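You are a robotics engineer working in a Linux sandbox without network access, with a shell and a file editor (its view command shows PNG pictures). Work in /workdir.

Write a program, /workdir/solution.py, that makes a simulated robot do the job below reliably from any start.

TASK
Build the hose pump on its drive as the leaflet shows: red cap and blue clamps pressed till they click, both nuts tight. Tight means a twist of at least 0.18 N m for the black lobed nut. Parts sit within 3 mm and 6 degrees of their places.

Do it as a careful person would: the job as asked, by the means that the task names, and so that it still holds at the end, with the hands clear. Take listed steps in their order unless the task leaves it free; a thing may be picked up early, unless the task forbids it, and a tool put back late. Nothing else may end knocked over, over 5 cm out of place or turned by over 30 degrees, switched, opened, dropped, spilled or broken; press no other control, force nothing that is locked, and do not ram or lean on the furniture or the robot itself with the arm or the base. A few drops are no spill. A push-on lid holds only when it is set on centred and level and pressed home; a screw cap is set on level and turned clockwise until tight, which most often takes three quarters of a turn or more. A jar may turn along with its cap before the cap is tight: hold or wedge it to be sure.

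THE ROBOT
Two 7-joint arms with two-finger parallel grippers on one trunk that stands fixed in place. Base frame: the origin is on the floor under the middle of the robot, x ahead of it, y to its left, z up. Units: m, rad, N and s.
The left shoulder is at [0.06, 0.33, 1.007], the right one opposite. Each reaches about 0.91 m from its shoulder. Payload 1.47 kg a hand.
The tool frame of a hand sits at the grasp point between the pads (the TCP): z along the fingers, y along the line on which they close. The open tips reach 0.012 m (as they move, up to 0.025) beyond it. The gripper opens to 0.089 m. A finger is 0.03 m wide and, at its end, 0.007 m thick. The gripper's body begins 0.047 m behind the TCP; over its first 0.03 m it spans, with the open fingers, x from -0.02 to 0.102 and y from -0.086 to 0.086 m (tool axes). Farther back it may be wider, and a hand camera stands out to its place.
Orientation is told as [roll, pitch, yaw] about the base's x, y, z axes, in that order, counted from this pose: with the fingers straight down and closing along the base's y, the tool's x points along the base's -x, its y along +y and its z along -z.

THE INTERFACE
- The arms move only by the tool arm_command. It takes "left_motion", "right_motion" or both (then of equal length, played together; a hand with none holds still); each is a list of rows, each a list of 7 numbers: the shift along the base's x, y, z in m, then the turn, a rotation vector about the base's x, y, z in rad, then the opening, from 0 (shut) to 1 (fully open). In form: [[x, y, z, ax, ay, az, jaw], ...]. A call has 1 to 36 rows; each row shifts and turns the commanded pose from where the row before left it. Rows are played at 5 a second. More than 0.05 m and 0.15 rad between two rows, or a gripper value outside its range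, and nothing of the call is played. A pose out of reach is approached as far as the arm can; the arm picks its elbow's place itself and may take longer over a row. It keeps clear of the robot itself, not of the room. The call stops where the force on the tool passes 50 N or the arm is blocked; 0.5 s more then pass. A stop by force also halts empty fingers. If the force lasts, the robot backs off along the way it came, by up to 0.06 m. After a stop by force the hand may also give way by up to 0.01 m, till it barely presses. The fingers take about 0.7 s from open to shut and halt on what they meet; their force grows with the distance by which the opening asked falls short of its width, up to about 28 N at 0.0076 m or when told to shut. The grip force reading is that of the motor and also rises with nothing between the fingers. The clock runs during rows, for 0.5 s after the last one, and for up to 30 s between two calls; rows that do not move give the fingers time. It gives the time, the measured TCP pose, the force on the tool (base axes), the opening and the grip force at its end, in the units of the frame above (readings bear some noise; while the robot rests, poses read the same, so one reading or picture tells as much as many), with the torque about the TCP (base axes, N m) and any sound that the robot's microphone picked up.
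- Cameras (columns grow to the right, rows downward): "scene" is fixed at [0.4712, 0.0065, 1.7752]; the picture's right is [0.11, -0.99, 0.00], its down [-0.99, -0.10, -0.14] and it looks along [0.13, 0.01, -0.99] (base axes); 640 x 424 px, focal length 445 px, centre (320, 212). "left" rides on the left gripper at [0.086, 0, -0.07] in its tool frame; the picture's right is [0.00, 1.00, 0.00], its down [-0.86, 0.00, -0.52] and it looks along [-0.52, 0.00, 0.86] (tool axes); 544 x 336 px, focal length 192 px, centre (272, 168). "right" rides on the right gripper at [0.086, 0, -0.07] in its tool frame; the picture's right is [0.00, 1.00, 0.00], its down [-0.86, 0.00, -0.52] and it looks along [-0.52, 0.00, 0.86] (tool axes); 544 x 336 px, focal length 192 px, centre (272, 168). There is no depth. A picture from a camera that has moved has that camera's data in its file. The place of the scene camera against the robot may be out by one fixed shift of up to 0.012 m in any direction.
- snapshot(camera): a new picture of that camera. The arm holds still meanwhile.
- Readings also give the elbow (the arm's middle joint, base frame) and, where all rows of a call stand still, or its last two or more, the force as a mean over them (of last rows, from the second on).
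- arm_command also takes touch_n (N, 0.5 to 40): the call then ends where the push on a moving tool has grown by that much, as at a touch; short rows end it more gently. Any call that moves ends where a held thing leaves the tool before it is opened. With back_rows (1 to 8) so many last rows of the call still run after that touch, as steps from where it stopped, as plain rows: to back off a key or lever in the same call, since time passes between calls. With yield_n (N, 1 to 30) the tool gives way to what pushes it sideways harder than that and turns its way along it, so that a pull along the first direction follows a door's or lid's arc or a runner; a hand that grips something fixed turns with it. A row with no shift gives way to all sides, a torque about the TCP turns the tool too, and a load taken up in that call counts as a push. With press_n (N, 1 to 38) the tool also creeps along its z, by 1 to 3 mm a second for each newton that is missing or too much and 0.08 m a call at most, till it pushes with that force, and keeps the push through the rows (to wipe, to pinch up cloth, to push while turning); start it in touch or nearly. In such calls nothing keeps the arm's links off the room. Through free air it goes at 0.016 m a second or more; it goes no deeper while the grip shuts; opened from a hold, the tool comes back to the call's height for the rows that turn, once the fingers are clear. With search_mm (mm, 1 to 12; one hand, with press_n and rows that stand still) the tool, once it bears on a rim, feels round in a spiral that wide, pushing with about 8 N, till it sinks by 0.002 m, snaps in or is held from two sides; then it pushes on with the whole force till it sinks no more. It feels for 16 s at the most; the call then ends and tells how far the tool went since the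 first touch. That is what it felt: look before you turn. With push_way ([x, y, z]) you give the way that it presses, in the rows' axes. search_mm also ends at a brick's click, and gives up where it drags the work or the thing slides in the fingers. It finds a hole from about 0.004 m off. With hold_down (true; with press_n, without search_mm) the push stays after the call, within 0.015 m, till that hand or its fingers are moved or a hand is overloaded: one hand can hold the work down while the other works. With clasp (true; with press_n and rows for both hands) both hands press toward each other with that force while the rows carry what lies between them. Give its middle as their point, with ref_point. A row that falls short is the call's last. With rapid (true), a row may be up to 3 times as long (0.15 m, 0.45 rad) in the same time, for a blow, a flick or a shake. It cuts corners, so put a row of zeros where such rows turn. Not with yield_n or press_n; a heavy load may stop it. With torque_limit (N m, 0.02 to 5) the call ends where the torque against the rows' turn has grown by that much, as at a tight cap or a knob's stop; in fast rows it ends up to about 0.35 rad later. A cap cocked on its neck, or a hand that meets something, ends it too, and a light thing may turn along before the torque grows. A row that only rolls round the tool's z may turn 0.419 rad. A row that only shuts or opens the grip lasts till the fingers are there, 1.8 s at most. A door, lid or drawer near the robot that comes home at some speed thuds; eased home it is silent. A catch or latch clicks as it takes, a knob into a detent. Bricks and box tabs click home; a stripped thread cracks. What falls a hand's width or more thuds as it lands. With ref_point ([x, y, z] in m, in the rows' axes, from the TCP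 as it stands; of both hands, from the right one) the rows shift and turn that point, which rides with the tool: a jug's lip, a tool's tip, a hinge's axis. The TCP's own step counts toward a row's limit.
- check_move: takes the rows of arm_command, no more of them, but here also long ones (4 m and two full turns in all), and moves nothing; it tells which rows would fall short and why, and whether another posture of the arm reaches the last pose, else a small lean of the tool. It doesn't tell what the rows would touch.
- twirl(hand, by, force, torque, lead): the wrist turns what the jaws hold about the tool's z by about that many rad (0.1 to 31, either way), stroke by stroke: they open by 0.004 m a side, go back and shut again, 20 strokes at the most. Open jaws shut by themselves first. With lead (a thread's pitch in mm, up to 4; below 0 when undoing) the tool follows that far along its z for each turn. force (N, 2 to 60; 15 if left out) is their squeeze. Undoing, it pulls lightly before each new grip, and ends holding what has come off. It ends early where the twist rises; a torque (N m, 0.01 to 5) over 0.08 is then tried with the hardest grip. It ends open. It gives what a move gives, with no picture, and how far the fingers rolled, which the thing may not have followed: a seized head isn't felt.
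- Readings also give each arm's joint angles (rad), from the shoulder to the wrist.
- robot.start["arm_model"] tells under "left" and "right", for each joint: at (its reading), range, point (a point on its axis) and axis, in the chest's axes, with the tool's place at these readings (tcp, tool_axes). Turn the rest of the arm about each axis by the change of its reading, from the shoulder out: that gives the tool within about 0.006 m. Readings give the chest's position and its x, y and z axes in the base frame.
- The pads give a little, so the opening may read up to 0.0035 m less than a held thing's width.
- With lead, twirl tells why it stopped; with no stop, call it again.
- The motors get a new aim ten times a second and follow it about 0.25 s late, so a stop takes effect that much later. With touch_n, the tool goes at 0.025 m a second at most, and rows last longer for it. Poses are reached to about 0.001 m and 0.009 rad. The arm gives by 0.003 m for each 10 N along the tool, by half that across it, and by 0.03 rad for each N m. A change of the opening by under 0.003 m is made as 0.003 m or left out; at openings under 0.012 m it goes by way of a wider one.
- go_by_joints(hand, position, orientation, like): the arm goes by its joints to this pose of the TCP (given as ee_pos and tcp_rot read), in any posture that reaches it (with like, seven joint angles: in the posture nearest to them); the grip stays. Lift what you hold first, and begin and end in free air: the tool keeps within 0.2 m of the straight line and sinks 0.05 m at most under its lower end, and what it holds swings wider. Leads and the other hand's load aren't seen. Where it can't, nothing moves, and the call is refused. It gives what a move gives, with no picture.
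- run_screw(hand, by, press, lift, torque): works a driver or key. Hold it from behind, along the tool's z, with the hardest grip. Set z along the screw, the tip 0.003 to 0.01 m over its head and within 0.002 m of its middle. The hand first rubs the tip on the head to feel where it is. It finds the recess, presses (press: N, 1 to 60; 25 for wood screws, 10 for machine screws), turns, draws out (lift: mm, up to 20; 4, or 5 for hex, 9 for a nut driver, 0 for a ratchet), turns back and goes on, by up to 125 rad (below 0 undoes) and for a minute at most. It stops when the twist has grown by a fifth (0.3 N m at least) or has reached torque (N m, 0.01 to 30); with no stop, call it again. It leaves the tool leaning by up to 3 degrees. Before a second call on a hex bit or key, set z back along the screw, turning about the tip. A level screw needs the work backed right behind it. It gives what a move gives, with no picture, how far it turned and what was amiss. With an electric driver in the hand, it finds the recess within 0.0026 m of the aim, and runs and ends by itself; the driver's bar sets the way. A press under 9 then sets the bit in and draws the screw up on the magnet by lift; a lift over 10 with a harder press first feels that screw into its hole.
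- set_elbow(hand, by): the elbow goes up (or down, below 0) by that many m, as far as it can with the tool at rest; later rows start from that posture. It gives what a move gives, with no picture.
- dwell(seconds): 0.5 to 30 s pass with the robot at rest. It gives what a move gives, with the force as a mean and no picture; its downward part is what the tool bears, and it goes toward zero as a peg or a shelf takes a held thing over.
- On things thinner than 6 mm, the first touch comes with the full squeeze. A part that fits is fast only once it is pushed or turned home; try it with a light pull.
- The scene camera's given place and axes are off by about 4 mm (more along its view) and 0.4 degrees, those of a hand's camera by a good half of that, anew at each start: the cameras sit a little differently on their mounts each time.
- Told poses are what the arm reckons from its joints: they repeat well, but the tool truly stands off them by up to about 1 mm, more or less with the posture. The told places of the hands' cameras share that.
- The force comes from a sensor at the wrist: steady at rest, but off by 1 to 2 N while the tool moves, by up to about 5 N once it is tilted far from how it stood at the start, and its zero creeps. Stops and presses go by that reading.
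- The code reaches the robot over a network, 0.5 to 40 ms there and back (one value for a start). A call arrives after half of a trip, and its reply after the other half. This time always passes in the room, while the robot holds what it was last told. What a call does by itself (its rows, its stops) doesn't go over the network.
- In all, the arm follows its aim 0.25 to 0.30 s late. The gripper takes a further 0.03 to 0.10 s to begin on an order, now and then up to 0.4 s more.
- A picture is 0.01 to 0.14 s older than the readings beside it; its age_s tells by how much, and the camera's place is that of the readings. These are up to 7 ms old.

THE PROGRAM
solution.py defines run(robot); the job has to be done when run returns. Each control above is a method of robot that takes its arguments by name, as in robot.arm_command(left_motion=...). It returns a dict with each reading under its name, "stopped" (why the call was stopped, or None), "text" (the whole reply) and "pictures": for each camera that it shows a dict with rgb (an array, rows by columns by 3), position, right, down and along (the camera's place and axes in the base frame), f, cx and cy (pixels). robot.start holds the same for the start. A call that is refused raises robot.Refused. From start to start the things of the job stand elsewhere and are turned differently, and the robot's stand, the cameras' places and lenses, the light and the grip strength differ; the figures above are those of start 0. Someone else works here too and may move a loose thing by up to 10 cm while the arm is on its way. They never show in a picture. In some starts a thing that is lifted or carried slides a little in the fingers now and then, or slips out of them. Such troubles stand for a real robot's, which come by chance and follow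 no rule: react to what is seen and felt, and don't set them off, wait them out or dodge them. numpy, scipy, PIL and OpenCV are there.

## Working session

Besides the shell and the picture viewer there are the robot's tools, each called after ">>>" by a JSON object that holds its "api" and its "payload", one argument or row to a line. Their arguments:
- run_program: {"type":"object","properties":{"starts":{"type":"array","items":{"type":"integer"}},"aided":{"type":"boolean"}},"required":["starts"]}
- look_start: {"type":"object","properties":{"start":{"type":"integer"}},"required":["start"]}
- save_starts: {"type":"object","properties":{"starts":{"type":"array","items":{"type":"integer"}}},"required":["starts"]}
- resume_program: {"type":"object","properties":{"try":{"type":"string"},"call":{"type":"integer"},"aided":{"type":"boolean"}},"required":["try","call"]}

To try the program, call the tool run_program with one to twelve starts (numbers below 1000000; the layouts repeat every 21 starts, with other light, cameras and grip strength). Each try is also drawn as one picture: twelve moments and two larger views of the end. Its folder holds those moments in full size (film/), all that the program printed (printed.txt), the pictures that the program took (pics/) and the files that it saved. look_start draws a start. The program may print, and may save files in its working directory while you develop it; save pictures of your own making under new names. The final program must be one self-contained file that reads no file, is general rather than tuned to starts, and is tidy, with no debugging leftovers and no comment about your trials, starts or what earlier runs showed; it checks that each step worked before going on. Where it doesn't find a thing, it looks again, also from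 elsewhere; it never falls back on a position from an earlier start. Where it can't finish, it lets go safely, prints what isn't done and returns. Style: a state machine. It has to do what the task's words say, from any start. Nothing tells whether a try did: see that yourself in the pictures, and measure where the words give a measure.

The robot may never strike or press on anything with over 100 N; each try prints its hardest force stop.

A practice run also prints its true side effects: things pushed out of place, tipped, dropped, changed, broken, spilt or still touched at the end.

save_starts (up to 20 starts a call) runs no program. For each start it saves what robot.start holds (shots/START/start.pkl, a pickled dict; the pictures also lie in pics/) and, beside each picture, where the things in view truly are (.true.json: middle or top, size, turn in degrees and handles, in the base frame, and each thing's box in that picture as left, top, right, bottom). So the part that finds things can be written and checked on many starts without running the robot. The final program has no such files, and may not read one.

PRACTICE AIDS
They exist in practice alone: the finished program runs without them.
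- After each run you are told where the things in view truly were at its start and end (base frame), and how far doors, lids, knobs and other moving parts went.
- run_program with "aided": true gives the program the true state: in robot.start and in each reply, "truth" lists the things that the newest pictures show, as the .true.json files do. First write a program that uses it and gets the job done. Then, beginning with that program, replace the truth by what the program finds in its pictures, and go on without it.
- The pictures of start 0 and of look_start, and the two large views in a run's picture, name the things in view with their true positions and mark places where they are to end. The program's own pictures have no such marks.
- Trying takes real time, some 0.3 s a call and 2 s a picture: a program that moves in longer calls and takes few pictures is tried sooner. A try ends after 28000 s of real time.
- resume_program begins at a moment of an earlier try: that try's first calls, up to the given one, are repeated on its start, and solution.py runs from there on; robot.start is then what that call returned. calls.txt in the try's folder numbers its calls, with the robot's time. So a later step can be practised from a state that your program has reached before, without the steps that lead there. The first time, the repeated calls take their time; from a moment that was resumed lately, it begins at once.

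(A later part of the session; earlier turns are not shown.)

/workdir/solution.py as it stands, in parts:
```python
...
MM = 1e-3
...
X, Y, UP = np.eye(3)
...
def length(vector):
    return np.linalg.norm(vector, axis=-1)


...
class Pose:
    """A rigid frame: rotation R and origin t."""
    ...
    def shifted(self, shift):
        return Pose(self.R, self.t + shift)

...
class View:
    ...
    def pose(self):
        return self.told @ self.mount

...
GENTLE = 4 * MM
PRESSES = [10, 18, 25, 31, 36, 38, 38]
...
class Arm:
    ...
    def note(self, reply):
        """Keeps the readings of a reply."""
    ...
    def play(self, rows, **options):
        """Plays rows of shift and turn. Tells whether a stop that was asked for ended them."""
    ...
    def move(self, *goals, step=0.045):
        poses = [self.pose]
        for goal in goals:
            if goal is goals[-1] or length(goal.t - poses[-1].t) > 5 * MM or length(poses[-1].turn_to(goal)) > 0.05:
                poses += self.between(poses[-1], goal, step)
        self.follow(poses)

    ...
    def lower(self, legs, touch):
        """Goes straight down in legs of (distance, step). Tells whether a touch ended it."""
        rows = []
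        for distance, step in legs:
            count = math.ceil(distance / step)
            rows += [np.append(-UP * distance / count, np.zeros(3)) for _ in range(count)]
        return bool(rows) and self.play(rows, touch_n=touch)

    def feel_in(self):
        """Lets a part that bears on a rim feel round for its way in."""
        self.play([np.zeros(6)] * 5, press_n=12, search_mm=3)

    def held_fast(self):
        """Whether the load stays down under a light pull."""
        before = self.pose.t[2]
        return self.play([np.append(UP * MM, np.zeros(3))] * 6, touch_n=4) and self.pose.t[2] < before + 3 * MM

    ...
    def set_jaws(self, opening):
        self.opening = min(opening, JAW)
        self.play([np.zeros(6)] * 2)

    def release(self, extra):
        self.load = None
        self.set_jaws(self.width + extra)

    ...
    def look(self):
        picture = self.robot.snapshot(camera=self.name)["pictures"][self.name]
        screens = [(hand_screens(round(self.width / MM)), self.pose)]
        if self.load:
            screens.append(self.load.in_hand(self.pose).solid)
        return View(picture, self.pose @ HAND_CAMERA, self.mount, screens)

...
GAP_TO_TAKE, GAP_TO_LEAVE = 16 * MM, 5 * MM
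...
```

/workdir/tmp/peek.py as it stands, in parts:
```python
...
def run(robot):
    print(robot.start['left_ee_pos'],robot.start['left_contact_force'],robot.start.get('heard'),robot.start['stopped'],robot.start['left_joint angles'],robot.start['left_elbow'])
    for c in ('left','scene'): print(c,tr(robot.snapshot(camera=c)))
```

```bash
cd /workdir; cp tmp/final_036.py solution.py; tail -15 runs/037_start238/calls.txt; grep -h -A14 -E '^#[0-9]+ call [0-9]+ t=[0-9]+ insert' runs/034_start213/log.txt | sed -n '/w=2[34]\./,$p' | cut -c1-220 | head -60
```

```text
279 546.3 s arm_command
280 549.9 s arm_command
281 551.5 s arm_command
282 551.5 s snapshot
283 554.7 s arm_command
284 556.1 s arm_command
285 557.8 s arm_command
286 560.0 s arm_command
287 562.1 s arm_command
288 562.2 s snapshot
289 564.2 s arm_command
290 565.6 s arm_command
291 565.6 s snapshot
292 567.1 s arm_command
293 567.1 s snapshot
   [130] 240s l go_by_joints  p=[ 197.   705.7 1007.2] F=[ 0.3 -0.1  0.3] Tz=0.01 w=24.3 
      refine (532.9 -249.9 740.0 y-3.0) 0.78 TRUE[ 0.1 -0.1  0.3] tilt 0
      mount [[0.93 0.57 0.84] [-0.13  0.04 -0.01]]
#40 call 136 t=252 grasp 
   [138] 256s r 10 {'touch_n': 6} p=[ 533.6 -249.9  769.8] F=[-0.1 -0.2  0.3] Tz=0.01 w=35.9 
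      noted [ 0.16 -0.09 -0.31] [-0.04  0.43 -0.02] elbow short 1 
#41 call 140 t=257 set_down 
      hold  [0. 0. 0.] [0. 0. 0.] TRUE[ 0.1 -0.  -0.1] tilt 0
   [144] 265s r 16 {'touch_n': 3} p=[ 530.5 -139.5  770.1] F=[-0.2  0.   0.4] Tz=0.00 w=19.9 TOUCH 15
--
#46 call 165 t=302 insert 
   [166] 307s l 22 {'touch_n': 5} p=[613.2 253.3 835.4] F=[0.7 0.  1.4] Tz=0.01 w=19.9 TOUCH 22
      off seat [[0.01 0.12 0.  ] [ 0.11 -0.04 -0.17]]
      seated True [[0.26 0.71 2.15] [-0.09 -0.1  -0.5 ]] 0.55 height 0.0 TRUE[-0.1  0.   0.4] tilt 0
#47 call 168 t=308 leave 
#49 call 169 t=312 approach plate (546.5 479.1 740.0 y47.2) left tilt 0 twist -15 -> seat
      refine (546.4 477.3 740.0 y47.3) 0.80 TRUE[-0.4  0.6  1. ] tilt 0
#50 call 173 t=318 grasp 
   [175] 322s l 10 {'touch_n': 6} p=[546.8 476.4 772.1] F=[0.4 0.2 0.2] Tz=0.00 w=37.6 
      noted [-0.42  0.25 -1.52] [ 0.1   0.77 -0.21] elbow short 42 
#51 call 177 t=323 align 
      hold  [ 0.38  0.1  -0.51] [ 0.06 -0.47  0.1 ] TRUE[-0.3 -0.7 -0.7] tilt 1
      hold  [ 0.07  0.02 -0.09] [-0.02  0.04 -0.11] TRUE[-0.4 -0.6 -0.3] tilt 1
      rotor [[0.22 0.5  0.  ] [0.   0.   1.34]]
      hold  [ 0.   -0.02  0.01] [ 0.03  0.01 -0.01] TRUE[-0.4 -0.6 -0.4] tilt 1
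#52 call 186 t=334 insert 
   [187] 339s l 22 {'touch_n': 5} p=[595.8 229.7 857.6] F=[ 0.3 -0.4  0.8] Tz=0.01 w=21.7 TOUCH 22
      off seat [[0.06 0.33 0.09] [ 0.13 -0.48 -0.31]]
      seated True [[-0.47  0.72  0.73] [ 0.51 -0.12  0.27]] 0.59 height 0.1 TRUE[0.7 1.  0. ] tilt 0
#53 call 190 t=342 leave 
#55 call 191 t=346 approach cap (715.1 96.3 740.0 y2.5) left tilt 0 twist 7 -> seat
      refine (716.4 95.6 740.0 y11.1) 0.71 TRUE[-0.4  0.4  0.7] tilt 0
#56 call 195 t=352 grasp 
   [197] 356s l 11 {'touch_n': 6} p=[716.6  95.7 767.2] F=[ 0.4 -0.1  0.5] Tz=0.01 w=32.9 
      noted [-0.27  0.13 -0.16] [-0.01 -0.19  0.01] elbow short 30 
#57 call 199 t=358 align 
      hold  [0. 0. 0.] [0. 0. 0.] TRUE[-0.  -0.5 -0.7] tilt 1
      hold  [0. 0. 0.] [0. 0. 0.] TRUE[-0.1 -0.7 -0.8] tilt 0
      hold  [0. 0. 0.] [0. 0. 0.] TRUE[-0.1 -0.6 -0.7] tilt 0
#58 call 208 t=369 insert 
   [209] 371s l 16 {'touch_n': 5} p=[596.2 230.  878.3] F=[0.4 0.1 0.6] Tz=0.01 w=16.7 TOUCH 10
      off seat [[ 0.31 -0.17  8.1 ] [-0.08 -0.1  -0.3 ]]
   [210] 374s l 5 {'press_n': 12, 'search_mm': 3} p=[595.7 230.  871.7] F=[0.3 0.2 1.7] Tz=0.00 w=16.7 the left tool went since the first touch: [-0.0005, -0.0001, -0.0066] | stopped in row 5 (left hand): it sank and bea
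      off seat [[-0.19 -0.17  1.5 ] [-0.08 -0.1  -0.3 ]]
#59 call 211 t=375 press 
   [214] 381s l 11 {'touch_n': 3} p=[596.  230.9 882.4] F=[ 0.9 -0.2  0.7] Tz=0.01 w=0.0 TOUCH 8
   [215] 383s l 8 {'press_n': 10, 'yield_n': 4} p=[596.2 231.1 881.9] F=[-3.5  0.8 11.3] Tz=0.00 w=0.0 
   [216] 385s l 8 {'press_n': 18, 'yield_n': 4} p=[596.  231.  880.8] F=[-3.2 -0.5 17.8] Tz=0.02 w=0.0 heard: snap
#60 call 216 t=385 leave 
#62 call 217 t=390 approach clamp (614.6 36.5 740.0 y161.4) right tilt 52 twist 39 -> (627.0 45.2 758.5 y30.0)
   [219] 395s l go_by_joints  p=[ 196.5  705.5 1007.2] F=[0.4 0.  0.7] Tz=0.00 w=0.0 
   [221] 404s r set_elbow {'hand': 'right', 'by': 0.0909823998631707} p=[610.7  21.7 916.1] F=[ 0.  -0.6  0. ] Tz=0.03 w=40.1 
      refine (614.8 37.0 740.0 y161.6) 0.69 TRUE[0.5 0.1 0. ] tilt 90
#63 call 226 t=410 grasp 
--
#69 call 258 t=469 insert 
   [259] 472s l 15 {'touch_n': 5} p=[560.1 283.5 843.8] F=[0.4 0.  0.3] Tz=0.02 w=23.9 TOUCH 10
      off seat [[0.54 0.77 6.7 ] [-0.18  0.1  -0.25]]
   [260] 474s l 5 {'press_n': 12, 'search_mm': 3} p=[559.7 283.1 838.5] F=[0.1 0.2 1.4] Tz=0.01 w=23.9 the left tool went since the first touch: [-0.0005, -0.0002, -0.0055] | stopped in row 5 (left hand): it sank and bea
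      off seat [[0.14 0.37 1.4 ] [ 0.14 -0.22  0.38]]
```

```bash
cd /workdir; python tmp/build.py --extra tmp/x1.py --verbose --stop "name=='survey' and job.robot.n>5 and {235:job.robot.n>30,239:job.robot.n>180,238:job.robot.n>250}[238 if abs(job.bench.drive.pose.yaw)<0.6 else 235 if abs(job.bench.drive.pose.yaw)<2 else 239]"; cat tmp/log.sh
```

```text
1935 lines
#!/bin/bash
# log.sh RUN START [from] [to] : condensed log
sed -e 's/stops so far: [0-9]*, the hardest at [0-9]* N//' -e 's/; the commanded pose.*//' -e "s/'hand': 'left', //" -e 's/np.float64//' $(ls runs/$(printf %03d $1)_start$2/{log,printed}.txt 2>/dev/null | head -1) | grep -v go_by_joints | cut -c1-200 | sed -n "${3:-1},${4:-\$}p"
```

>>> {"api": "run_program", "payload": {
  "starts": [235,238,239],
  "aided": true
}}

```text
start 235: the program ran to its end; ended at 1172 s after 449 calls; force stops 0; side effects: none; picture: runs/038_start235/film.png
truly, at the start (base frame, m): pump drive middle [0.711, 0.148, 0.796], turned -84.0 degrees; cream pump track middle [0.681, 0.36, 0.758], turned 93.0 degrees; black pump rotor middle [0.538, 0.084, 0.756], turned 16.0 degrees; orange roller middle [0.836, 0.265, 0.75], turned 175.0 degrees; orange roller middle [0.668, -0.334, 0.75], turned 3.0 degrees; orange roller middle [0.526, 0.202, 0.75], turned -15.0 degrees; orange roller middle [0.582, 0.001, 0.75], turned -85.0 degrees; silver rotor plate middle [0.562, 0.46, 0.749], turned -179.0 degrees; clear pump cover middle [0.77, -0.083, 0.754], turned 120.0 degrees; blue tube clamp middle [0.551, -0.141, 0.746], turned -85.0 degrees; black lobed nut middle [0.885, -0.094, 0.748], turned 156.0 degrees; blue tube clamp middle [0.581, -0.216, 0.746], turned -170.0 degrees; black lobed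 nut middle [0.609, -0.098, 0.748], turned 22.0 degrees; red rotor cap middle [0.709, 0.031, 0.747], turned -180.0 degrees
truly, at the end (base frame, m): pump drive middle [0.679, 0.161, 0.796], turned -84.0 degrees; cream pump track middle [0.691, 0.162, 0.816], turned -84.0 degrees; black pump rotor middle [0.684, 0.161, 0.816], turned 5.0 degrees; clear pump cover middle [0.691, 0.162, 0.848], turned -84.0 degrees; blue tube clamp middle [0.631, 0.126, 0.815], turned 96.0 degrees; black lobed nut middle [0.69, 0.099, 0.848], turned 103.0 degrees; blue tube clamp middle [0.625, 0.185, 0.815], turned 96.0 degrees; black lobed nut middle [0.677, 0.224, 0.848], turned 21.0 degrees

calls 449 sim 1171.8 real 1442

start 238: the program ran to its end; ended at 1263 s after 481 calls; force stops 0; side effects: none; picture: runs/038_start238/film.png
truly, at the start (base frame, m): pump drive middle [0.717, 0.156, 0.796], turned -10.0 degrees; cream pump track middle [0.777, 0.403, 0.758], turned 47.0 degrees; black pump rotor middle [0.549, 0.124, 0.756], turned 31.0 degrees; orange roller middle [0.64, -0.303, 0.75], turned 174.0 degrees; orange roller middle [0.808, -0.021, 0.75], turned -171.0 degrees; orange roller middle [0.604, 0.005, 0.75], turned -140.0 degrees; orange roller middle [0.622, -0.047, 0.75], turned 158.0 degrees; silver rotor plate middle [0.623, 0.342, 0.749], turned -180.0 degrees; clear pump cover middle [0.711, -0.18, 0.754], turned -33.0 degrees; blue tube clamp middle [0.566, -0.255, 0.746], turned -15.0 degrees; black lobed nut middle [0.604, -0.375, 0.748], turned 34.0 degrees; blue tube clamp middle [0.729, -0.023, 0.746], turned -25.0 degrees; black lobed nut middle [0.82, -0.356, 0.748], turned -14.0 degrees; red rotor cap middle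 [0.539, 0.021, 0.747], turned 107.0 degrees
truly, at the end (base frame, m): pump drive middle [0.65, 0.16, 0.796], turned -9.0 degrees; cream pump track middle [0.652, 0.172, 0.816], turned -9.0 degrees; black pump rotor middle [0.651, 0.165, 0.816], turned 83.0 degrees; orange roller middle [0.669, 0.142, 0.815], turned -148.0 degrees; silver rotor plate middle [0.651, 0.165, 0.834], turned 83.0 degrees; clear pump cover middle [0.652, 0.172, 0.848], turned -9.0 degrees; blue tube clamp middle [0.612, 0.114, 0.815], turned -9.0 degrees; black lobed nut middle [0.713, 0.154, 0.848], turned 9.0 degrees; blue tube clamp middle [0.672, 0.104, 0.815], turned -9.0 degrees; black lobed nut middle [0.589, 0.174, 0.848], turned 126.0 degrees

calls 481 sim 1263.3 real 1486

start 239: the program ran to its end; ended at 1105 s after 436 calls; force stops 0; side effects: none; picture: runs/038_start239/film.png
truly, at the start (base frame, m): pump drive middle [0.689, 0.232, 0.796], turned -173.0 degrees; cream pump track middle [0.693, 0.512, 0.758], turned -13.0 degrees; black pump rotor middle [0.485, 0.434, 0.756], turned 110.0 degrees; orange roller middle [0.496, -0.077, 0.75], turned -107.0 degrees; orange roller middle [0.584, -0.156, 0.75], turned -1.0 degrees; orange roller middle [0.555, 0.234, 0.75], turned 22.0 degrees; orange roller middle [0.569, 0.371, 0.75], turned 111.0 degrees; silver rotor plate middle [0.551, 0.554, 0.749], turned 87.0 degrees; clear pump cover middle [0.661, -0.021, 0.754], turned -138.0 degrees; blue tube clamp middle [0.48, 0.028, 0.746], turned 163.0 degrees; black lobed nut middle [0.529, -0.018, 0.748], turned -177.0 degrees; blue tube clamp middle [0.791, 0.077, 0.746], turned -12.0 degrees; black lobed nut middle [0.569,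 0.119, 0.748], turned 19.0 degrees; red rotor cap middle [0.54, 0.277, 0.747], turned -34.0 degrees
truly, at the end (base frame, m): pump drive middle [0.657, 0.255, 0.796], turned -174.0 degrees; cream pump track middle [0.659, 0.243, 0.816], turned -174.0 degrees; black pump rotor middle [0.658, 0.251, 0.816], turned 97.0 degrees; clear pump cover middle [0.659, 0.243, 0.848], turned -174.0 degrees; blue tube clamp middle [0.622, 0.303, 0.815], turned -174.0 degrees; black lobed nut middle [0.721, 0.257, 0.848], turned -99.0 degrees; blue tube clamp middle [0.682, 0.309, 0.815], turned 6.0 degrees; black lobed nut middle [0.595, 0.244, 0.848], turned -22.0 degrees

calls 436 sim 1105.1 real 1394
```

```bash
cd /workdir; cp tmp/final_036.py solution.py; for f in $(grep -l 'slipped out' runs/0[23]*/log.txt); do echo "== $f $(grep -c 'Not done' $f)"; awk '/^#[0-9]+ call/{ if ($5=="approach") ap=$6" "$11" "$12" "$13; st=$5; t=$4} /HIGH PATH/{hp=NR} /slipped out/{print "   ",ap,st,t,(NR-hp<4?"HIGH":"")}' $f; done; echo; grep -c 'HIGH PATH' runs/03[48]*/log.txt; tmp/log.sh 38 235 | sed -n '/approach nut/,/approach rotor/p' | head -30
```

```text
== runs/021_start103/log.txt 1
    nut left tilt 0 unscrew t=802 
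== runs/022_start117/log.txt 0
    cover right tilt 20 set_down t=603 
    nut left tilt 0 align t=940 
== runs/027_start201/log.txt 0
    cover right tilt 20 set_down t=658 
== runs/027_start203/log.txt 0
    cover left tilt 0 set_down t=963 
    nut left tilt 0 align t=1630 
== runs/033_start210/log.txt 0
    roller left tilt 52 set_down t=429 
    cap left tilt 0 align t=848 
== runs/034_start213/log.txt 0
    cover left tilt 0 align t=676 
== runs/034_start217/log.txt 0
    plate left tilt 0 align t=380 
== runs/034_start220/log.txt 0
    plate left tilt 0 align t=427 
    cover right tilt 0 set_down t=1343 

runs/034_start202/log.txt:2
runs/034_start203/log.txt:0
runs/034_start213/log.txt:2
runs/034_start214/log.txt:1
runs/034_start215/log.txt:0
runs/034_start216/log.txt:0
runs/034_start217/log.txt:0
runs/034_start218/log.txt:1
runs/034_start219/log.txt:0
runs/034_start220/log.txt:0
runs/034_start221/log.txt:0
runs/034_start222/log.txt:2
runs/038_start235/log.txt:2
runs/038_start238/log.txt:1
runs/038_start239/log.txt:0
#10 call 23 t=53 approach nut (885.1 -96.0 740.0 y37.9) right tilt 52 twist 22 -> (560.4 300.0 740.0 y0.0)
   [24] 59s l 22 {} p=[ 196.5  706.  1006.5] F=[ 0.2  0.2 -0.1] Tz=-0.01 w=88.4 
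   [25] 65s r 30 {} p=[ 878.1 -102.   915.4] F=[0.  0.3 0.7] Tz=-0.02 w=42.4 
   [26] 67s r set_elbow {'hand': 'right', 'by': 0.03489477314402456} p=[ 877.8 -102.5  915. ] F=[0.6 0.1 0.6] Tz=0.05 w=42.4 
   [27] 68s r 6 {} p=[ 876.7 -101.9  821.4] F=[0.4 0.2 0.6] Tz=0.01 w=42.4 
   [28] 70s r 7 {} p=[ 877.2 -102.2  822. ] F=[0.3 0.2 0.7] Tz=0.01 w=42.4 
   [30] 73s r 11 {} p=[ 877.1 -101.6  821.4] F=[0.5 0.3 0.7] Tz=0.01 w=42.4 
   [32] 75s r 7 {} p=[ 877.1 -102.1  821.8] F=[0.3 0.3 0.6] Tz=0.00 w=42.4 
      refine (884.6 -94.0 740.0 y37.0) 0.62 TRUE[ 0.5 -0.2 -0.2] tilt 0
      mount [[ 1.1   0.53 -3.77] [ 0.12 -0.15  0.05]]
#11 call 33 t=75 grasp 
   [34] 77s r 3 {} p=[876.3 -99.8 810.9] F=[0.4 0.  0.7] Tz=0.04 w=42.4 
   [35] 79s r 10 {'touch_n': 6} p=[ 876.2 -100.   770.6] F=[0.5 0.2 0.5] Tz=0.04 w=42.4 
   [36] 81s r 2 {} p=[ 876.2 -100.2  770.6] F=[0.4 0.2 0.5] Tz=0.03 w=26.0 
      noted [-1.99  0.16  2.65] [0.05 0.29 0.54] elbow short 10 [ 0.02  1.38  0.52  0.87  0.23  0.16 -0.93]
#12 call 37 t=81 set_down 
      HIGH PATH
   [38] 89s r 36 {} p=[549.8 300.6 916. ] F=[-0.1 -0.5  0.4] Tz=0.08 w=26.0 
   [39] 90s r 1 {} p=[549.9 300.3 915.9] F=[ 0.  -0.3  0.3] Tz=0.05 w=26.0 
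   [40] 91s r 6 {} p=[550.2 299.1 790.6] F=[-0.1 -0.4  0.1] Tz=0.06 w=26.0 
      hold  [0. 0. 0.] [0. 0. 0.] TRUE[ 0.3 -0.1  0.7] tilt 0
   [42] 93s r 3 {} p=[550.2 300.2 790.7] F=[ 0.1 -0.2  0.1] Tz=0.05 w=26.0 
   [43] 96s r 16 {'touch_n': 3} p=[549.5 301.4 770.8] F=[ 0.3 -0.3  0.9] Tz=0.09 w=26.0 TOUCH 16
   [44] 98s r 2 {} p=[549.4 300.5 771.1] F=[ 0.1 -0.4  0.3] Tz=0.07 w=42.0 
   [45] 99s r 6 {} p=[549.8 300.6 820.7] F=[ 0.  -0.2  0.5] Tz=0.04 w=42.0 
#14 call 45 t=99 approach rotor (536.9 83.9 740.0 y14.9) left tilt 0 twist -3 -> seat
#109 call 399 t=780 approach nut (560.1 303.6 740.0 y-2.6) left tilt 0 twist 0 -> seat
   [400] 786s l 30 {} p=[559.3 303.1 819.2] F=[ 0.2 -0.4 -0.2] Tz=-0.01 w=42.4 
   [402] 788s l 7 {} p=[559.5 303.  819.5] F=[ 0.1 -0.4 -0.4] Tz=0.00 w=42.4 
      refine (560.0 301.0 740.0 y-1.2) 0.79 TRUE[ 0.3 -0.1 -0.2] tilt 0
```

```bash
cd /workdir; cat > tmp/probe_head.py <<'E'

np.set_printoptions(precision=2,suppress=True)
class Rb:
    def __init__(s,r): s.r=r; s.start=r.start; s.Refused=r.Refused
    def __getattr__(s,n):
        def call(**kw):
            r=getattr(s.r,n)(**kw)
            if n!='snapshot': rep(r,{k:v for k,v in kw.items() if 'motion' not in k})
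            return r
        return call
def rep(r,o,hand='left'):
    extra=[l[:90] for l in r['text'].split('\n') if l and not l.startswith(('left','right','time','chest'))]
    print(o,np.array(r[hand+'_ee_pos'])*1000,r[hand+'_contact_force'],r[hand+'_width'],extra,[(t['centre'],t['tilt']) for t in r.get('truth') or [] if 'clamp' in t['name'] and t['centre'][2]>0.8])
def arm_of(robot,name='left'):
    a=Arm.__new__(Arm); a.robot=Rb(robot); a.name=name; a.side=1 if name=='left' else -1; a.shoulder=np.array([.06,.33*a.side,1.007]); a.mount=Pose(); a.load=None; a.parked=False; a.clicked=a.popped=False; a.opening=0
    a.note(robot.start); return a
E
cat src/[a-z]_*.py tmp/probe_head.py > solution.py; cat >> solution.py <<'E'
def run(robot):
    rep(robot.start,'start')
    a=arm_of(robot); a.look()
    for f in PRESSES:
        a.play([np.zeros(6)] * 8, press_n=f, yield_n=4)
    a.look()
    for k in range(3): a.move(a.pose.shifted(UP*0.012),step=GENTLE)
    a.look()
E
```

```text
(no output)
```

>>> {"api": "resume_program", "payload": {
  "try": "036_start238",
  "call": 284,
  "aided": true
}}

```text
start 238: the program ran to its end; ended at 579 s after 13 calls; force stops 0; side effects: none; picture: runs/039_start238/film.png
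truly, at the start (base frame, m): pump drive middle [0.717, 0.156, 0.796], turned -10.0 degrees; cream pump track middle [0.777, 0.403, 0.758], turned 47.0 degrees; black pump rotor middle [0.549, 0.124, 0.756], turned 31.0 degrees; orange roller middle [0.64, -0.303, 0.75], turned 174.0 degrees; orange roller middle [0.808, -0.021, 0.75], turned -171.0 degrees; orange roller middle [0.604, 0.005, 0.75], turned -140.0 degrees; orange roller middle [0.622, -0.047, 0.75], turned 158.0 degrees; silver rotor plate middle [0.623, 0.342, 0.749], turned -180.0 degrees; clear pump cover middle [0.711, -0.18, 0.754], turned -33.0 degrees; blue tube clamp middle [0.566, -0.255, 0.746], turned -15.0 degrees; black lobed nut middle [0.604, -0.375, 0.748], turned 34.0 degrees; blue tube clamp middle [0.729, -0.023, 0.746], turned -25.0 degrees; black lobed nut middle [0.82, -0.356, 0.748], turned -14.0 degrees; red rotor cap middle [0.539, 0.021, 0.747], turned 107.0 degrees
truly, at the end (base frame, m): pump drive middle [0.65, 0.159, 0.796], turned -9.0 degrees; cream pump track middle [0.777, 0.403, 0.758], turned 47.0 degrees; black pump rotor middle [0.65, 0.163, 0.816], turned 80.0 degrees; orange roller middle [0.667, 0.139, 0.815], turned -142.0 degrees; orange roller middle [0.627, 0.146, 0.815], turned -123.0 degrees; silver rotor plate middle [0.65, 0.163, 0.834], turned 171.0 degrees; clear pump cover middle [0.711, -0.18, 0.754], turned -33.0 degrees; blue tube clamp middle [0.566, -0.255, 0.746], turned -15.0 degrees; black lobed nut middle [0.604, -0.375, 0.748], turned 34.0 degrees; blue tube clamp middle [0.671, 0.103, 0.815], turned -8.0 degrees; black lobed nut middle [0.82, -0.356, 0.748], turned -14.0 degrees; pump leaflet middle [1.013, 0.196, 0.873], turned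 -81.0 degrees
start [672.3 103.4 858.1] [0.5, -0.2, 0.6] 0.0 ['stopped in row 7 (left hand): the force on the tool changed by as much as was asked; the c'] [([0.672, 0.103, 0.816], 0)]
{'press_n': 10, 'yield_n': 4} [672.4 103.1 857.9] [-1.9, 1.2, 10.3] 0.0 [] [([0.672, 0.102, 0.816], 1)]
{'press_n': 18, 'yield_n': 4} [672.4 102.9 857.8] [-2.4, 1.0, 17.5] 0.0 [] [([0.672, 0.102, 0.816], 1)]
{'press_n': 25, 'yield_n': 4} [673.  102.8 857.6] [-2.4, 1.6, 24.4] 0.0 [] [([0.672, 0.102, 0.815], 2)]
{'press_n': 31, 'yield_n': 4} [671.9 103.3 856.6] [-2.6, 1.5, 30.4] 0.0 ['heard: snap'] [([0.672, 0.103, 0.815], 1)]
{'press_n': 36, 'yield_n': 4} [671.4 103.5 856.5] [-1.6, 0.6, 35.0] 0.0 [] [([0.671, 0.103, 0.815], 0)]
{'press_n': 38, 'yield_n': 4} [671.4 103.5 856.7] [-2.8, 1.3, 37.8] 0.0 [] [([0.671, 0.103, 0.815], 0)]
{'press_n': 38, 'yield_n': 4} [671.4 103.5 856.7] [-0.4, -0.1, 36.3] 0.0 [] [([0.671, 0.103, 0.815], 0)]
{} [671.3 103.5 856.8] [9.3, -4.5, 20.4] 0.0 [] [([0.671, 0.103, 0.815], 0)]
{} [666.9 105.5 856.7] [5.8, -2.7, 8.4] 0.0 [] [([0.671, 0.103, 0.815], 0)]
{} [662.7 107.8 860. ] [0.4, -0.2, 0.2] 0.0 [] [([0.671, 0.103, 0.815], 0)]
```

```bash
cd /workdir; cat src/[a-z]_*.py tmp/probe_head.py > solution.py; cat >> solution.py <<'E'
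LOG=[]
def rep(r,o,hand='left'):
    LOG.append(r)
def tilt():
    return [t['tilt'] for t in LOG[-1].get('truth') or [] if 'clamp' in t['name'] and t['centre'][2]>0.8]
def goto(a,p):
    for _ in range(5):
        a.move(p,step=GENTLE)
        if length(a.pose.t-p.t)<1*MM: break
def run(robot):
    a=arm_of(robot); left_at=a.pose; a.release(GAP_TO_LEAVE); a.look()
    for opening,y,dx,dy in [(0,4,1.2,0),(12,4,1.2,0),(12,1.5,1.2,0),(0,1.5,1.2,0),(0,4,-1.2,0),(12,4,-1.2,0),(12,1.5,-1.2,0),(12,1,0,0),(12,4,0,1.5),(12,1.5,0,1.5),(12,1.5,0,-1.5),(0,4,0,0),(12,None,0,0)]:
        over=Pose(left_at.R,left_at.t+left_at.R[:,1]*dx*MM+left_at.R[:,0]*dy*MM+UP*0.027)
        goto(a,left_at.shifted(UP*0.027)); goto(a,over)
        a.set_jaws(opening*MM); w=a.width
        a.clicked=False
        a.lower([(0.016,1.5*MM)],touch=3); z0=a.pose.t[2]; p0=a.pose; out=[]
        for f in (8,12,16,20,25,31,38):
            a.play([np.zeros(6)]*8,press_n=f,**({'yield_n':y} if y else {})); F=LOG[-1]['left_contact_force']
            out.append(f"{f}:({F[0]:.0f},{F[1]:.0f})t{tilt()}")
            if a.clicked: break
        print(opening,y,dx,dy,f'w {w*1000:.1f}->{a.width*1000:.1f} z {z0*1000:.1f} sank {(z0-a.pose.t[2])*1000:.1f}','SNAP' if a.clicked else 'none',*out)
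        a.play([np.zeros(6)]*4,press_n=1,yield_n=1); F=LOG[-1]['left_contact_force']; p1=a.pose
        a.move(a.pose.shifted(UP*0.012),step=GENTLE); print('    eased F',F,'lift',(a.pose.t-p1.t)*1000,LOG[-1]['left_contact_force'])
        goto(a,left_at.shifted(UP*0.027)); a.set_jaws(0.029); a.lower([(0.027,3*MM)],touch=6); a.set_jaws(0); a.popped=False
        fast=a.held_fast(); z1=a.pose.t[2]
        for _ in range(8):
            if not a.popped and a.pose.t[2]<left_at.t[2]+2*MM: a.move(a.pose.shifted(UP*4*MM),step=1*MM)
        print(f'    fast {fast} {(z1-left_at.t[2])*1000:.1f} popped {a.popped} at {(a.pose.t[2]-left_at.t[2])*1000:.1f} w {a.width*1000:.1f}')
        goto(a,left_at.shifted(UP*0.015)); a.clicked=False; a.lower([(0.018,1*MM)],touch=5)
        if a.pose.t[2]>left_at.t[2]+2*MM: a.feel_in()
        print(f'    back at {(a.pose.t[2]-left_at.t[2])*1000:.1f} clicked {a.clicked}',[t['centre'] for t in LOG[-1]['truth'] if 'clamp' in t['name'] and t['centre'][2]>0.8]); left_at=a.pose
        a.release(GAP_TO_LEAVE)
    a.move(a.pose.shifted(UP*0.06))
E
```

```text
(no output)
```

>>> {"api": "resume_program", "payload": {
  "try": "036_start238",
  "call": 280,
  "aided": true
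}}

```text
start 238: the program ran to its end; ended at 1145 s after 305 calls; force stops 0; side effects: none; picture: runs/040_start238/film.png
truly, at the start (base frame, m): pump drive middle [0.717, 0.156, 0.796], turned -10.0 degrees; cream pump track middle [0.777, 0.403, 0.758], turned 47.0 degrees; black pump rotor middle [0.549, 0.124, 0.756], turned 31.0 degrees; orange roller middle [0.64, -0.303, 0.75], turned 174.0 degrees; orange roller middle [0.808, -0.021, 0.75], turned -171.0 degrees; orange roller middle [0.604, 0.005, 0.75], turned -140.0 degrees; orange roller middle [0.622, -0.047, 0.75], turned 158.0 degrees; silver rotor plate middle [0.623, 0.342, 0.749], turned -180.0 degrees; clear pump cover middle [0.711, -0.18, 0.754], turned -33.0 degrees; blue tube clamp middle [0.566, -0.255, 0.746], turned -15.0 degrees; black lobed nut middle [0.604, -0.375, 0.748], turned 34.0 degrees; blue tube clamp middle [0.729, -0.023, 0.746], turned -25.0 degrees; black lobed nut middle [0.82, -0.356, 0.748], turned -14.0 degrees; red rotor cap middle [0.539, 0.021, 0.747], turned 107.0 degrees
truly, at the end (base frame, m): pump drive middle [0.648, 0.158, 0.796], turned -11.0 degrees; cream pump track middle [0.777, 0.403, 0.758], turned 47.0 degrees; black pump rotor middle [0.649, 0.162, 0.816], turned 79.0 degrees; orange roller middle [0.665, 0.138, 0.815], turned -144.0 degrees; orange roller middle [0.625, 0.146, 0.815], turned -125.0 degrees; silver rotor plate middle [0.649, 0.162, 0.834], turned 169.0 degrees; clear pump cover middle [0.711, -0.18, 0.754], turned -33.0 degrees; blue tube clamp middle [0.566, -0.255, 0.746], turned -15.0 degrees; black lobed nut middle [0.604, -0.375, 0.748], turned 34.0 degrees; blue tube clamp middle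 [0.668, 0.101, 0.816], turned -10.0 degrees; black lobed nut middle [0.82, -0.356, 0.748], turned -14.0 degrees; red rotor cap middle [0.649, 0.162, 0.85], turned 109.0 degrees; pump leaflet middle [1.013, 0.196, 0.873], turned -81.0 degrees
 -0.6, 4.1] lift [-1.1  0.3  9.3] [0.5, 0.2, 0.4]
    fast True 0.1 popped True at 11.8 w 24.1
    back at 1.4 clicked False [[0.668, 0.102, 0.816]]
12 4 -1.2 0 w 11.9->12.9 z 859.0 sank 1.5 SNAP 8:(-1,0)t[0] 12:(-4,1)t[0] 16:(-3,2)t[0] 20:(-1,1)t[0] 25:(-1,1)t[0] 31:(-2,1)t[0]
    eased F [0.5, 0.0, 5.8] lift [-1.2  0.7  8.5] [0.4, 0.0, 0.4]
    fast True -0.3 popped True at 8.0 w 24.1
    back at 1.0 clicked False [[0.669, 0.101, 0.816]]
12 1.5 -1.2 0 w 11.9->12.5 z 859.0 sank 1.5 SNAP 8:(-2,0)t[0] 12:(0,0)t[1] 16:(1,0)t[0] 20:(0,0)t[0] 25:(2,-0)t[0] 31:(0,-0)t[0]
    eased F [-0.5, 0.1, 4.7] lift [-0.3  0.6  8.7] [0.4, 0.0, 0.4]
    fast True -0.3 popped True at 8.8 w 24.1
    back at 1.1 clicked False [[0.669, 0.102, 0.816]]
12 1 0 0 w 11.9->12.5 z 859.0 sank 1.7 SNAP 8:(-1,0)t[1] 12:(-0,1)t[1] 16:(-0,0)t[0] 20:(-0,0)t[0] 25:(0,-0)t[0] 31:(-0,0)t[0]
    eased F [2.1, -1.2, 3.9] lift [-1.5  0.5  8.9] [0.2, 0.1, 0.5]
    fast True -0.1 popped True at 7.4 w 24.1
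    back at 1.4 clicked False [[0.669, 0.101, 0.816]]
12 4 0 1.5 w 11.9->12.5 z 858.8 sank 1.2 SNAP 8:(-2,1)t[0] 12:(-3,2)t[0] 16:(-3,1)t[0] 20:(-3,2)t[0] 25:(-2,1)t[0] 31:(-2,2)t[0]
    eased F [1.7, -0.2, 4.6] lift [-1.9  1.6  9.1] [0.1, 0.0, 0.5]
    fast True -0.6 popped True at 4.6 w 24.1
    back at 0.7 clicked False [[0.669, 0.101, 0.816]]
12 1.5 0 1.5 w 11.9->11.9 z 859.0 sank 1.4 SNAP 8:(0,1)t[0] 12:(-1,1)t[0] 16:(-0,1)t[0] 20:(-1,0)t[0] 25:(-1,1)t[0] 31:(-0,1)t[0]
    eased F [2.8, -0.8, 4.7] lift [-1.2  1.   8.7] [0.3, 0.7, 1.0]
    fast True -0.3 popped True at 11.6 w 24.1
    back at 1.1 clicked False [[0.668, 0.101, 0.816]]
12 1.5 0 -1.5 w 11.9->12.5 z 859.1 sank 1.6 SNAP 8:(-1,1)t[0] 12:(-1,1)t[0] 16:(0,1)t[0] 20:(1,1)t[0] 25:(1,0)t[1] 31:(-0,1)t[0]
    eased F [2.7, -0.9, 5.0] lift [-1.8  0.8  9.2] [0.4, 0.1, 1.2]
    fast True 0.3 popped True at 6.8 w 24.1
    back at 1.5 clicked False [[0.668, 0.101, 0.816]]
0 4 0 0 w 0.0->0.0 z 859.8 sank 3.1 SNAP 8:(-2,1)t[1] 12:(-4,2)t[2] 16:(-3,2)t[4] 20:(-3,2)t[6] 25:(-4,3)t[5] 31:(-6,2)t[1]
    eased F [0.4, 0.8, 4.9] lift [-1.2  0.   9.2] [0.3, 0.6, 1.0]
    fast True 0.2 popped True at 8.4 w 24.1
    back at 1.8 clicked False [[0.668, 0.1, 0.816]]
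12 None 0 0 w 11.9->10.9 z 862.0 sank 4.4 SNAP 8:(-2,0)t[0] 12:(-4,1)t[0] 16:(-6,2)t[0] 20:(-6,3)t[0] 25:(-9,4)t[0] 31:(-15,7)t[1]
    eased F [0.3, -0.2, 1.8] lift [ 0.4 -0.3 11.4] [0.1, 0.6, 1.0]
    fast True 0.3 popped True at 8.6 w 24.1
    back at 2.0 clicked False [[0.668, 0.101, 0.816]]
```

```bash
cd /workdir; cp tmp/final_036.py solution.py
```

```text
(no output)
```

```bash
cd /workdir; head -22 runs/040_start238/printed.txt; echo; for f in runs/03[48]*/log.txt; do awk -v n=$f '/^#[0-9]+ call/{ if ($5=="approach") k=$6; if (st=="press") printf "%s:%s(w%s) ",k0,last,w; st=$5; k0=k; last="-"} st=="insert"&&/touch_n/{match($0,/w=[0-9.]+/); w=substr($0,RSTART+2,RLENGTH-2)} st=="press"&&/press_n/{match($0,/press_n.: [0-9]+/); last=substr($0,RSTART+10,RLENGTH-10)} END{print n}' $f; done
```

```text
0 4 1.2 0 w 0.0->0.0 z 858.2 sank 1.7 SNAP 8:(-3,1)t[1] 12:(-4,2)t[1] 16:(-1,0)t[0] 20:(-3,2)t[0] 25:(-2,1)t[1] 31:(-3,2)t[0]
    eased F [3.1, -2.0, 4.9] lift [-2.7  1.3  6.9] [0.5, -0.3, 0.1]
    fast True -0.3 popped True at 11.4 w 24.1
    back at 0.9 clicked False [[0.671, 0.103, 0.816]]
12 4 1.2 0 w 11.9->12.9 z 859.0 sank 1.5 SNAP 8:(-2,0)t[0] 12:(-2,1)t[0] 16:(-3,1)t[0] 20:(-3,1)t[0] 25:(-1,0)t[0] 31:(-1,0)t[0]
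    eased F [-0.3, -1.0, 5.2] lift [-0.9  0.8  7.9] [0.5, -0.3, 0.6]
    fast True 0.0 popped True at 12.1 w 24.1
    back at 1.2 clicked False [[0.67, 0.102, 0.816]]
12 1.5 1.2 0 w 11.9->12.9 z 859.0 sank 1.7 SNAP 8:(-1,0)t[0] 12:(-1,0)t[0] 16:(-1,-0)t[0] 20:(1,-1)t[0] 25:(0,0)t[1] 31:(-1,0)t[0]
    eased F [0.4, -0.2, 6.0] lift [-1.   0.5  8.2] [-0.1, -0.5, 0.2]
    fast True -0.1 popped True at 8.5 w 24.1
    back at 1.1 clicked False [[0.67, 0.102, 0.816]]
0 1.5 1.2 0 w 0.0->0.0 z 858.0 sank 1.2 SNAP 8:(-2,0)t[0] 12:(-2,1)t[0] 16:(-1,1)t[0] 20:(-1,1)t[2] 25:(3,-1)t[0]
    eased F [2.4, -0.8, 4.1] lift [-1.9  1.1  9.4] [0.4, -0.1, 0.3]
    fast True -0.6 popped True at 7.9 w 24.1
    back at 0.9 clicked False [[0.669, 0.101, 0.816]]
0 4 -1.2 0 w 0.0->0.0 z 857.9 sank 1.4 SNAP 8:(-1,1)t[1] 12:(-2,2)t[2] 16:(-3,2)t[3] 20:(-4,3)t[3] 25:(-4,3)t[2]
    eased F [2.6, -0.6, 4.1] lift [-1.1  0.3  9.3] [0.5, 0.2, 0.4]
    fast True 0.1 popped True at 11.8 w 24.1
    back at 1.4 clicked False [[0.668, 0.102, 0.816]]
12 4 -1.2 0 w 11.9->12.9 z 859.0 sank 1.5 SNAP 8:(-1,0)t[0] 12:(-4,1)t[0] 16:(-3,2)t[0] 20:(-1,1)t[0] 25:(-1,1)t[0] 31:(-2,1)t[0]
    eased F [0.5, 0.0, 5.8] lift [-1.2  0.7  8.5] [0.4, 0.0, 0.4]

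cap:25(w16.9) clamp:31(w12.0) clamp:18(w12.0) runs/034_start202/log.txt
cap:25(w16.8) clamp:18(w24.1) clamp:25(w12.0) runs/034_start203/log.txt
cap:18(w16.7) clamp:18(w23.9) clamp:-(w12.0) runs/034_start213/log.txt
cap:18(w16.8) clamp:25(w12.0) clamp:18(w12.0) runs/034_start214/log.txt
cap:18(w16.8) clamp:18(w11.9) clamp:25(w24.1) runs/034_start215/log.txt
cap:25(w16.8) clamp:36(w12.0) clamp:36(w12.0) runs/034_start216/log.txt
cap:18(w16.7) clamp:18(w23.9) clamp:25(w12.0) runs/034_start217/log.txt
cap:-(w16.7) clamp:18(w12.2) clamp:25(w23.9) runs/034_start218/log.txt
cap:25(w16.7) clamp:10(w23.9) clamp:18(w23.9) runs/034_start219/log.txt
cap:25(w16.9) clamp:18(w23.9) clamp:18(w12.0) runs/034_start220/log.txt
cap:25(w16.4) clamp:18(w23.9) clamp:25(w12.1) runs/034_start221/log.txt
cap:25(w16.7) clamp:25(w12.1) clamp:18(w23.9) runs/034_start222/log.txt
cap:25(w16.8) clamp:25(w12.0) clamp:-(w12.0) runs/038_start235/log.txt
cap:18(w16.8) clamp:31(w11.9) clamp:-(w11.9) runs/038_start238/log.txt
cap:25(w16.9) clamp:25(w12.0) clamp:18(w23.9) runs/038_start239/log.txt
```

```bash
cd /workdir; cat tmp/mc.py; cat tmp/x2.py; cat src/b_shapes.py
```

```text
exec(open('/workdir/tmp/pl.py').read())
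def jitter(B,rng):
    for t in B.loose+[B.drive]: t.pose=t.pose.shifted(np.r_[rng.normal(0,.003,2),0]).turned(UP*rng.normal(0,1.5*DEG))
    B.front=B.front.shifted(X*rng.normal(0,.005))
def scatter(B,rng):
    B.drive.pose=B.drive.pose.shifted(np.r_[rng.uniform(0,.02),rng.normal(0,.03),0]).turned(UP*rng.uniform(0,FULL))
    placed=[B.drive,B.leaflet]
    for t in sorted(B.loose,key=lambda t:-t.kind.radius):
        tree=cKDTree(np.vstack([p.hull for p in placed])[:,:2])
        for _ in range(5000):
            xy=rng.uniform((.4,-.36),(.92,.52))
            if min(length(xy-a.shoulder[:2]) for a in B.arms)>.84: continue
            t.pose=t.kind.resting(turn(UP*rng.uniform(0,FULL)),xy)
            if B.front.inverse()(t.hull)[:,0].min()>.02 and tree.query(t.hull[:,:2])[0].min()>GAP and tree.query(xy)[0]>t.kind.radius*.7+GAP: break
        placed.append(t)
GAP=.025
def make(mode,k):
    rng=np.random.default_rng(k); B=bench_of(k%20); (jitter if mode=='j' else scatter)(B,rng); return B
if __name__=='__main__':
    mode=sys.argv[1]; bad=0; ks=range(int(sys.argv[2]),int(sys.argv[3]))
    for k in ks:
        r=simulate(make(mode,k))
        if 'FAIL' in r or 'LOOP' in r: bad+=1; print(mode,k,k%20,r[:260],flush=True)
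    print(mode,'bad',bad,'of',len(ks))
# drop test: topples small parts on purpose and lets the job stand them up again
exec_x1=True
import random
TEST=[STEPS[i] for i in (11,6,1,11,7,6,11,1)]
Job.step=property(lambda self: TEST[0] if TEST else None)
Bench.on_drive=lambda self,step,pose: STEPS[0].seats[0]@pose if step.on_rotor else pose
_plf=Bench.plan_for
DROPPED=[None]
def plf(self,step):
    things=[t for t in self.loose if t.kind is step.kind]
    if DROPPED[0] is not None and things: things=[min(things,key=lambda t:length(t.middle-DROPPED[0]))]
    else: things=sorted(things,key=lambda t:length(t.middle-self.left.shoulder))
    return first(chain((self.route(t,step,d) for d in range(3) for t in things),map(self.freeing,things)))
Bench.within_reach=lambda self,drive,limit: True
_seat=Bench.seat
Bench.seat=lambda self,step,index=0: Pose.level(0.6,0.3,BENCH_Z,0.0)@self.on_drive(step,step.seats[index]).shifted(UP*0.1)
Bench.plan_for=plf
_ldx=Job.locate_drive
def ldx(self,views):
    TEST.insert(0,STEPS[0])
    try: _ldx(self,views)
    finally: TEST.pop(0)
Job.locate_drive=ldx
def align(self):
    arm,b,thing=self.left,self.bench,self.plan.thing
    if DROPPED[0] is not None:
        print('RESULT',thing.kind.name,tstr(self.robot,thing))
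        arm.release(GAP_TO_TAKE); b.loose.append(thing); arm.move(arm.pose.shifted(UP*HOVER),step=0.02)
        TEST.pop(0); DROPPED[0]=None; self.tries=0
        return self.choose
    rng=random.Random(self.robot.n)
    xy=Chart((0.45,-0.1),(0.66,0.55),0.01).xy.reshape(-1,2)
    room=np.minimum(cKDTree(b.points()[:,:2]).query(xy)[0],0.8*b.front.inverse()(at_height(xy,0.0))[:,0])
    room[length(xy-arm.shoulder[:2])>0.62]=0
    spot=at_height(xy[room.argmax()],0.83)
    az=bearing(spot-arm.shoulder)
    arm.carry(tool_pose(spot,az),b.points())
    arm.move(tool_pose(spot,az,rng.uniform(35,60)*DEG).shifted(-UP*rng.uniform(0.0,0.04)),step=0.02)
    arm.release(GAP_TO_TAKE); DROPPED[0]=spot
    self.robot.dwell(seconds=2)
    raise Setback('dropped for the test')
Job.align=align; wrap_state('align')
_cl=Bench.check_pose
def cl(self,views,thing):
    u=thing.up; _cl(self,views,thing); rob=self.left.robot
    print('      lie',thing.kind.name,u,'->',thing.up,tstr(rob,thing))
Bench.check_pose=cl
_gu=Job.give_up
def gu(self):
    if TEST:
        print('RESULT GAVE UP',TEST[0].kind.name); TEST.pop(0); DROPPED[0]=None; self.tries=0
        return self.recover
    return None
gu.__name__='give_up'; Job.give_up=gu
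MAX_TRIES=12
# ---------------------------------------------------------------- shapes (outlines in mm)

def arc(x, y, radius, first, last, count):
    angles = np.radians(np.linspace(first, last, count))
    return np.stack([x + radius * np.cos(angles), y + radius * np.sin(angles)], 1)


def circle(radius, x=0.0, y=0.0):
    return arc(x, y, radius, 0, 360, 49)[:-1]


def box(width, depth, x=0.0, y=0.0):
    return np.array([[-1, -1], [1, -1], [1, 1], [-1, 1]]) * [width / 2, depth / 2] + [x, y]


def mirrored(half):
    return np.vstack([half, np.array(half)[::-1] * [-1, 1]])


def along_outline(loop, spacing):
    """Evenly spaced points on a closed outline, and its direction at each."""
    sides = np.roll(loop, -1, 0) - loop
    lengths = length(sides)
    ends = np.cumsum(lengths)
    count = max(12, round(ends[-1] / spacing))
    at = (np.arange(count) + 0.5) * ends[-1] / count
    side = np.searchsorted(ends, at)
    ways = sides[side] / lengths[side, None]
    return loop[side] + ways * (at - ends[side] + lengths[side])[:, None], ways


def outward(ways):
    return ways[..., ::-1] * [1, -1]


class Prism:
    """An anticlockwise outline, with holes, drawn out from z0 to z1."""
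    CELL = 0.25 * MM
    SKIN = 0.4 * MM

    def __init__(self, outline, z0, z1, holes=(), foot=True):
        self.loops = [np.array(outline, float) * MM] + [np.array(hole, float)[::-1] * MM for hole in holes]
        self.z0, self.z1, self.foot = z0 * MM, z1 * MM, foot
        self.low = np.append(self.loops[0].min(0), self.z0)
        self.high = np.append(self.loops[0].max(0), self.z1)

    @cached_property
    def core(self):
        """Raster of the section, less a skin so that grazing rays pass."""
        width, height = np.ceil((self.high - self.low)[:2] / self.CELL).astype(int) + 1
        raster = np.zeros((height, width), np.uint8)
        cv2.fillPoly(raster, [np.round((loop - self.low[:2]) / self.CELL).astype(np.int32) for loop in self.loops], 1)
        return cv2.erode(raster, np.ones((5, 5), np.uint8), borderValue=0) > 0

    @cached_property
    def marrow(self):
        """Some hundred points within the prism, close under its top."""
        step = max(1, round(math.sqrt(self.core.sum() / 150)))
        cells = np.argwhere(self.core[step // 2::step, step // 2::step])[:, ::-1] * step + step // 2
        return at_height(self.low[:2] + cells * self.CELL, self.z1 - self.SKIN)

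    @cached_property
    def hull(self):
        """Points spread over the prism's walls and top."""
        spacing = max(5 * MM, (self.high - self.low).max() / 20)
        xy = along_outline(self.loops[0], spacing)[0]
        heights = np.linspace(self.z0, self.z1, 2 + int((self.z1 - self.z0) / (1.5 * spacing)))
        return np.vstack([at_height(xy, z) for z in heights] + [self.marrow[::4]])

    def blocks(self, points, eye):
        """Which of the lines from the points to the eye pass through the prism."""
        way = eye - points
        way = np.where(np.abs(way) < 1e-9, 1e-9, way)
        a, b = (self.low + self.SKIN - points) / way, (self.high - self.SKIN - points) / way
        enter = np.maximum(np.minimum(a, b).max(1), 0)
        leave = np.minimum(np.maximum(a, b).min(1), 1)
        hit = enter < leave
        if hit.any():
            steps = enter[hit, None] + (leave - enter)[hit, None] * np.linspace(0, 1, 20)
            xy = points[hit, None, :2] + steps[..., None] * way[hit, None, :2]
            cell = np.round((xy - self.low[:2]) / self.CELL).astype(int)
            hit[hit] = self.core[cell[..., 1], cell[..., 0]].any(1)
        return hit

    def edges(self, eye, pixel):
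        """Points, directions and weights of the edges that face the eye, a few pixels apart."""
        near, far = (self.z1, self.z0) if 2 * eye[2] > self.z0 + self.z1 else (self.z0, self.z1)
        height, spacing = self.z1 - self.z0, 2.5 * pixel
        for loop in self.loops:
            xy, ways = along_outline(loop, spacing)
            wall = (unit(eye - at_height(xy, near))[:, :2] * outward(ways)).sum(1) * height / pixel
            thin = (wall > 0) & (wall < 3)
            yield (at_height(xy, np.where(thin, (near + far) / 2, near)), at_height(ways, 0.0),
                   np.where(thin & (wall > 1), 0.25, 1.0))
            if self.foot:
                yield at_height(xy[wall >= 3], far), at_height(ways[wall >= 3], 0.0), np.full((wall >= 3).sum(), 0.4)
            sides = unit(np.roll(loop, -1, 0) - loop)
            seen = ((eye[:2] - loop) * outward(sides)).sum(1) > 0
            sharp = (sides * np.roll(sides, 1, 0)).sum(1) < 0.7
            for corner in loop[(seen != np.roll(seen, 1)) | (sharp & seen)]:
                count = int(height * length(unit(eye - at_height(corner, near))[:2]) / spacing)
                z = self.z0 + (np.arange(count) + 0.5) / max(count, 1) * height
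                yield at_height(np.tile(corner, (count, 1)), z), np.tile(UP, (count, 1)), np.full(count, 0.7)
```

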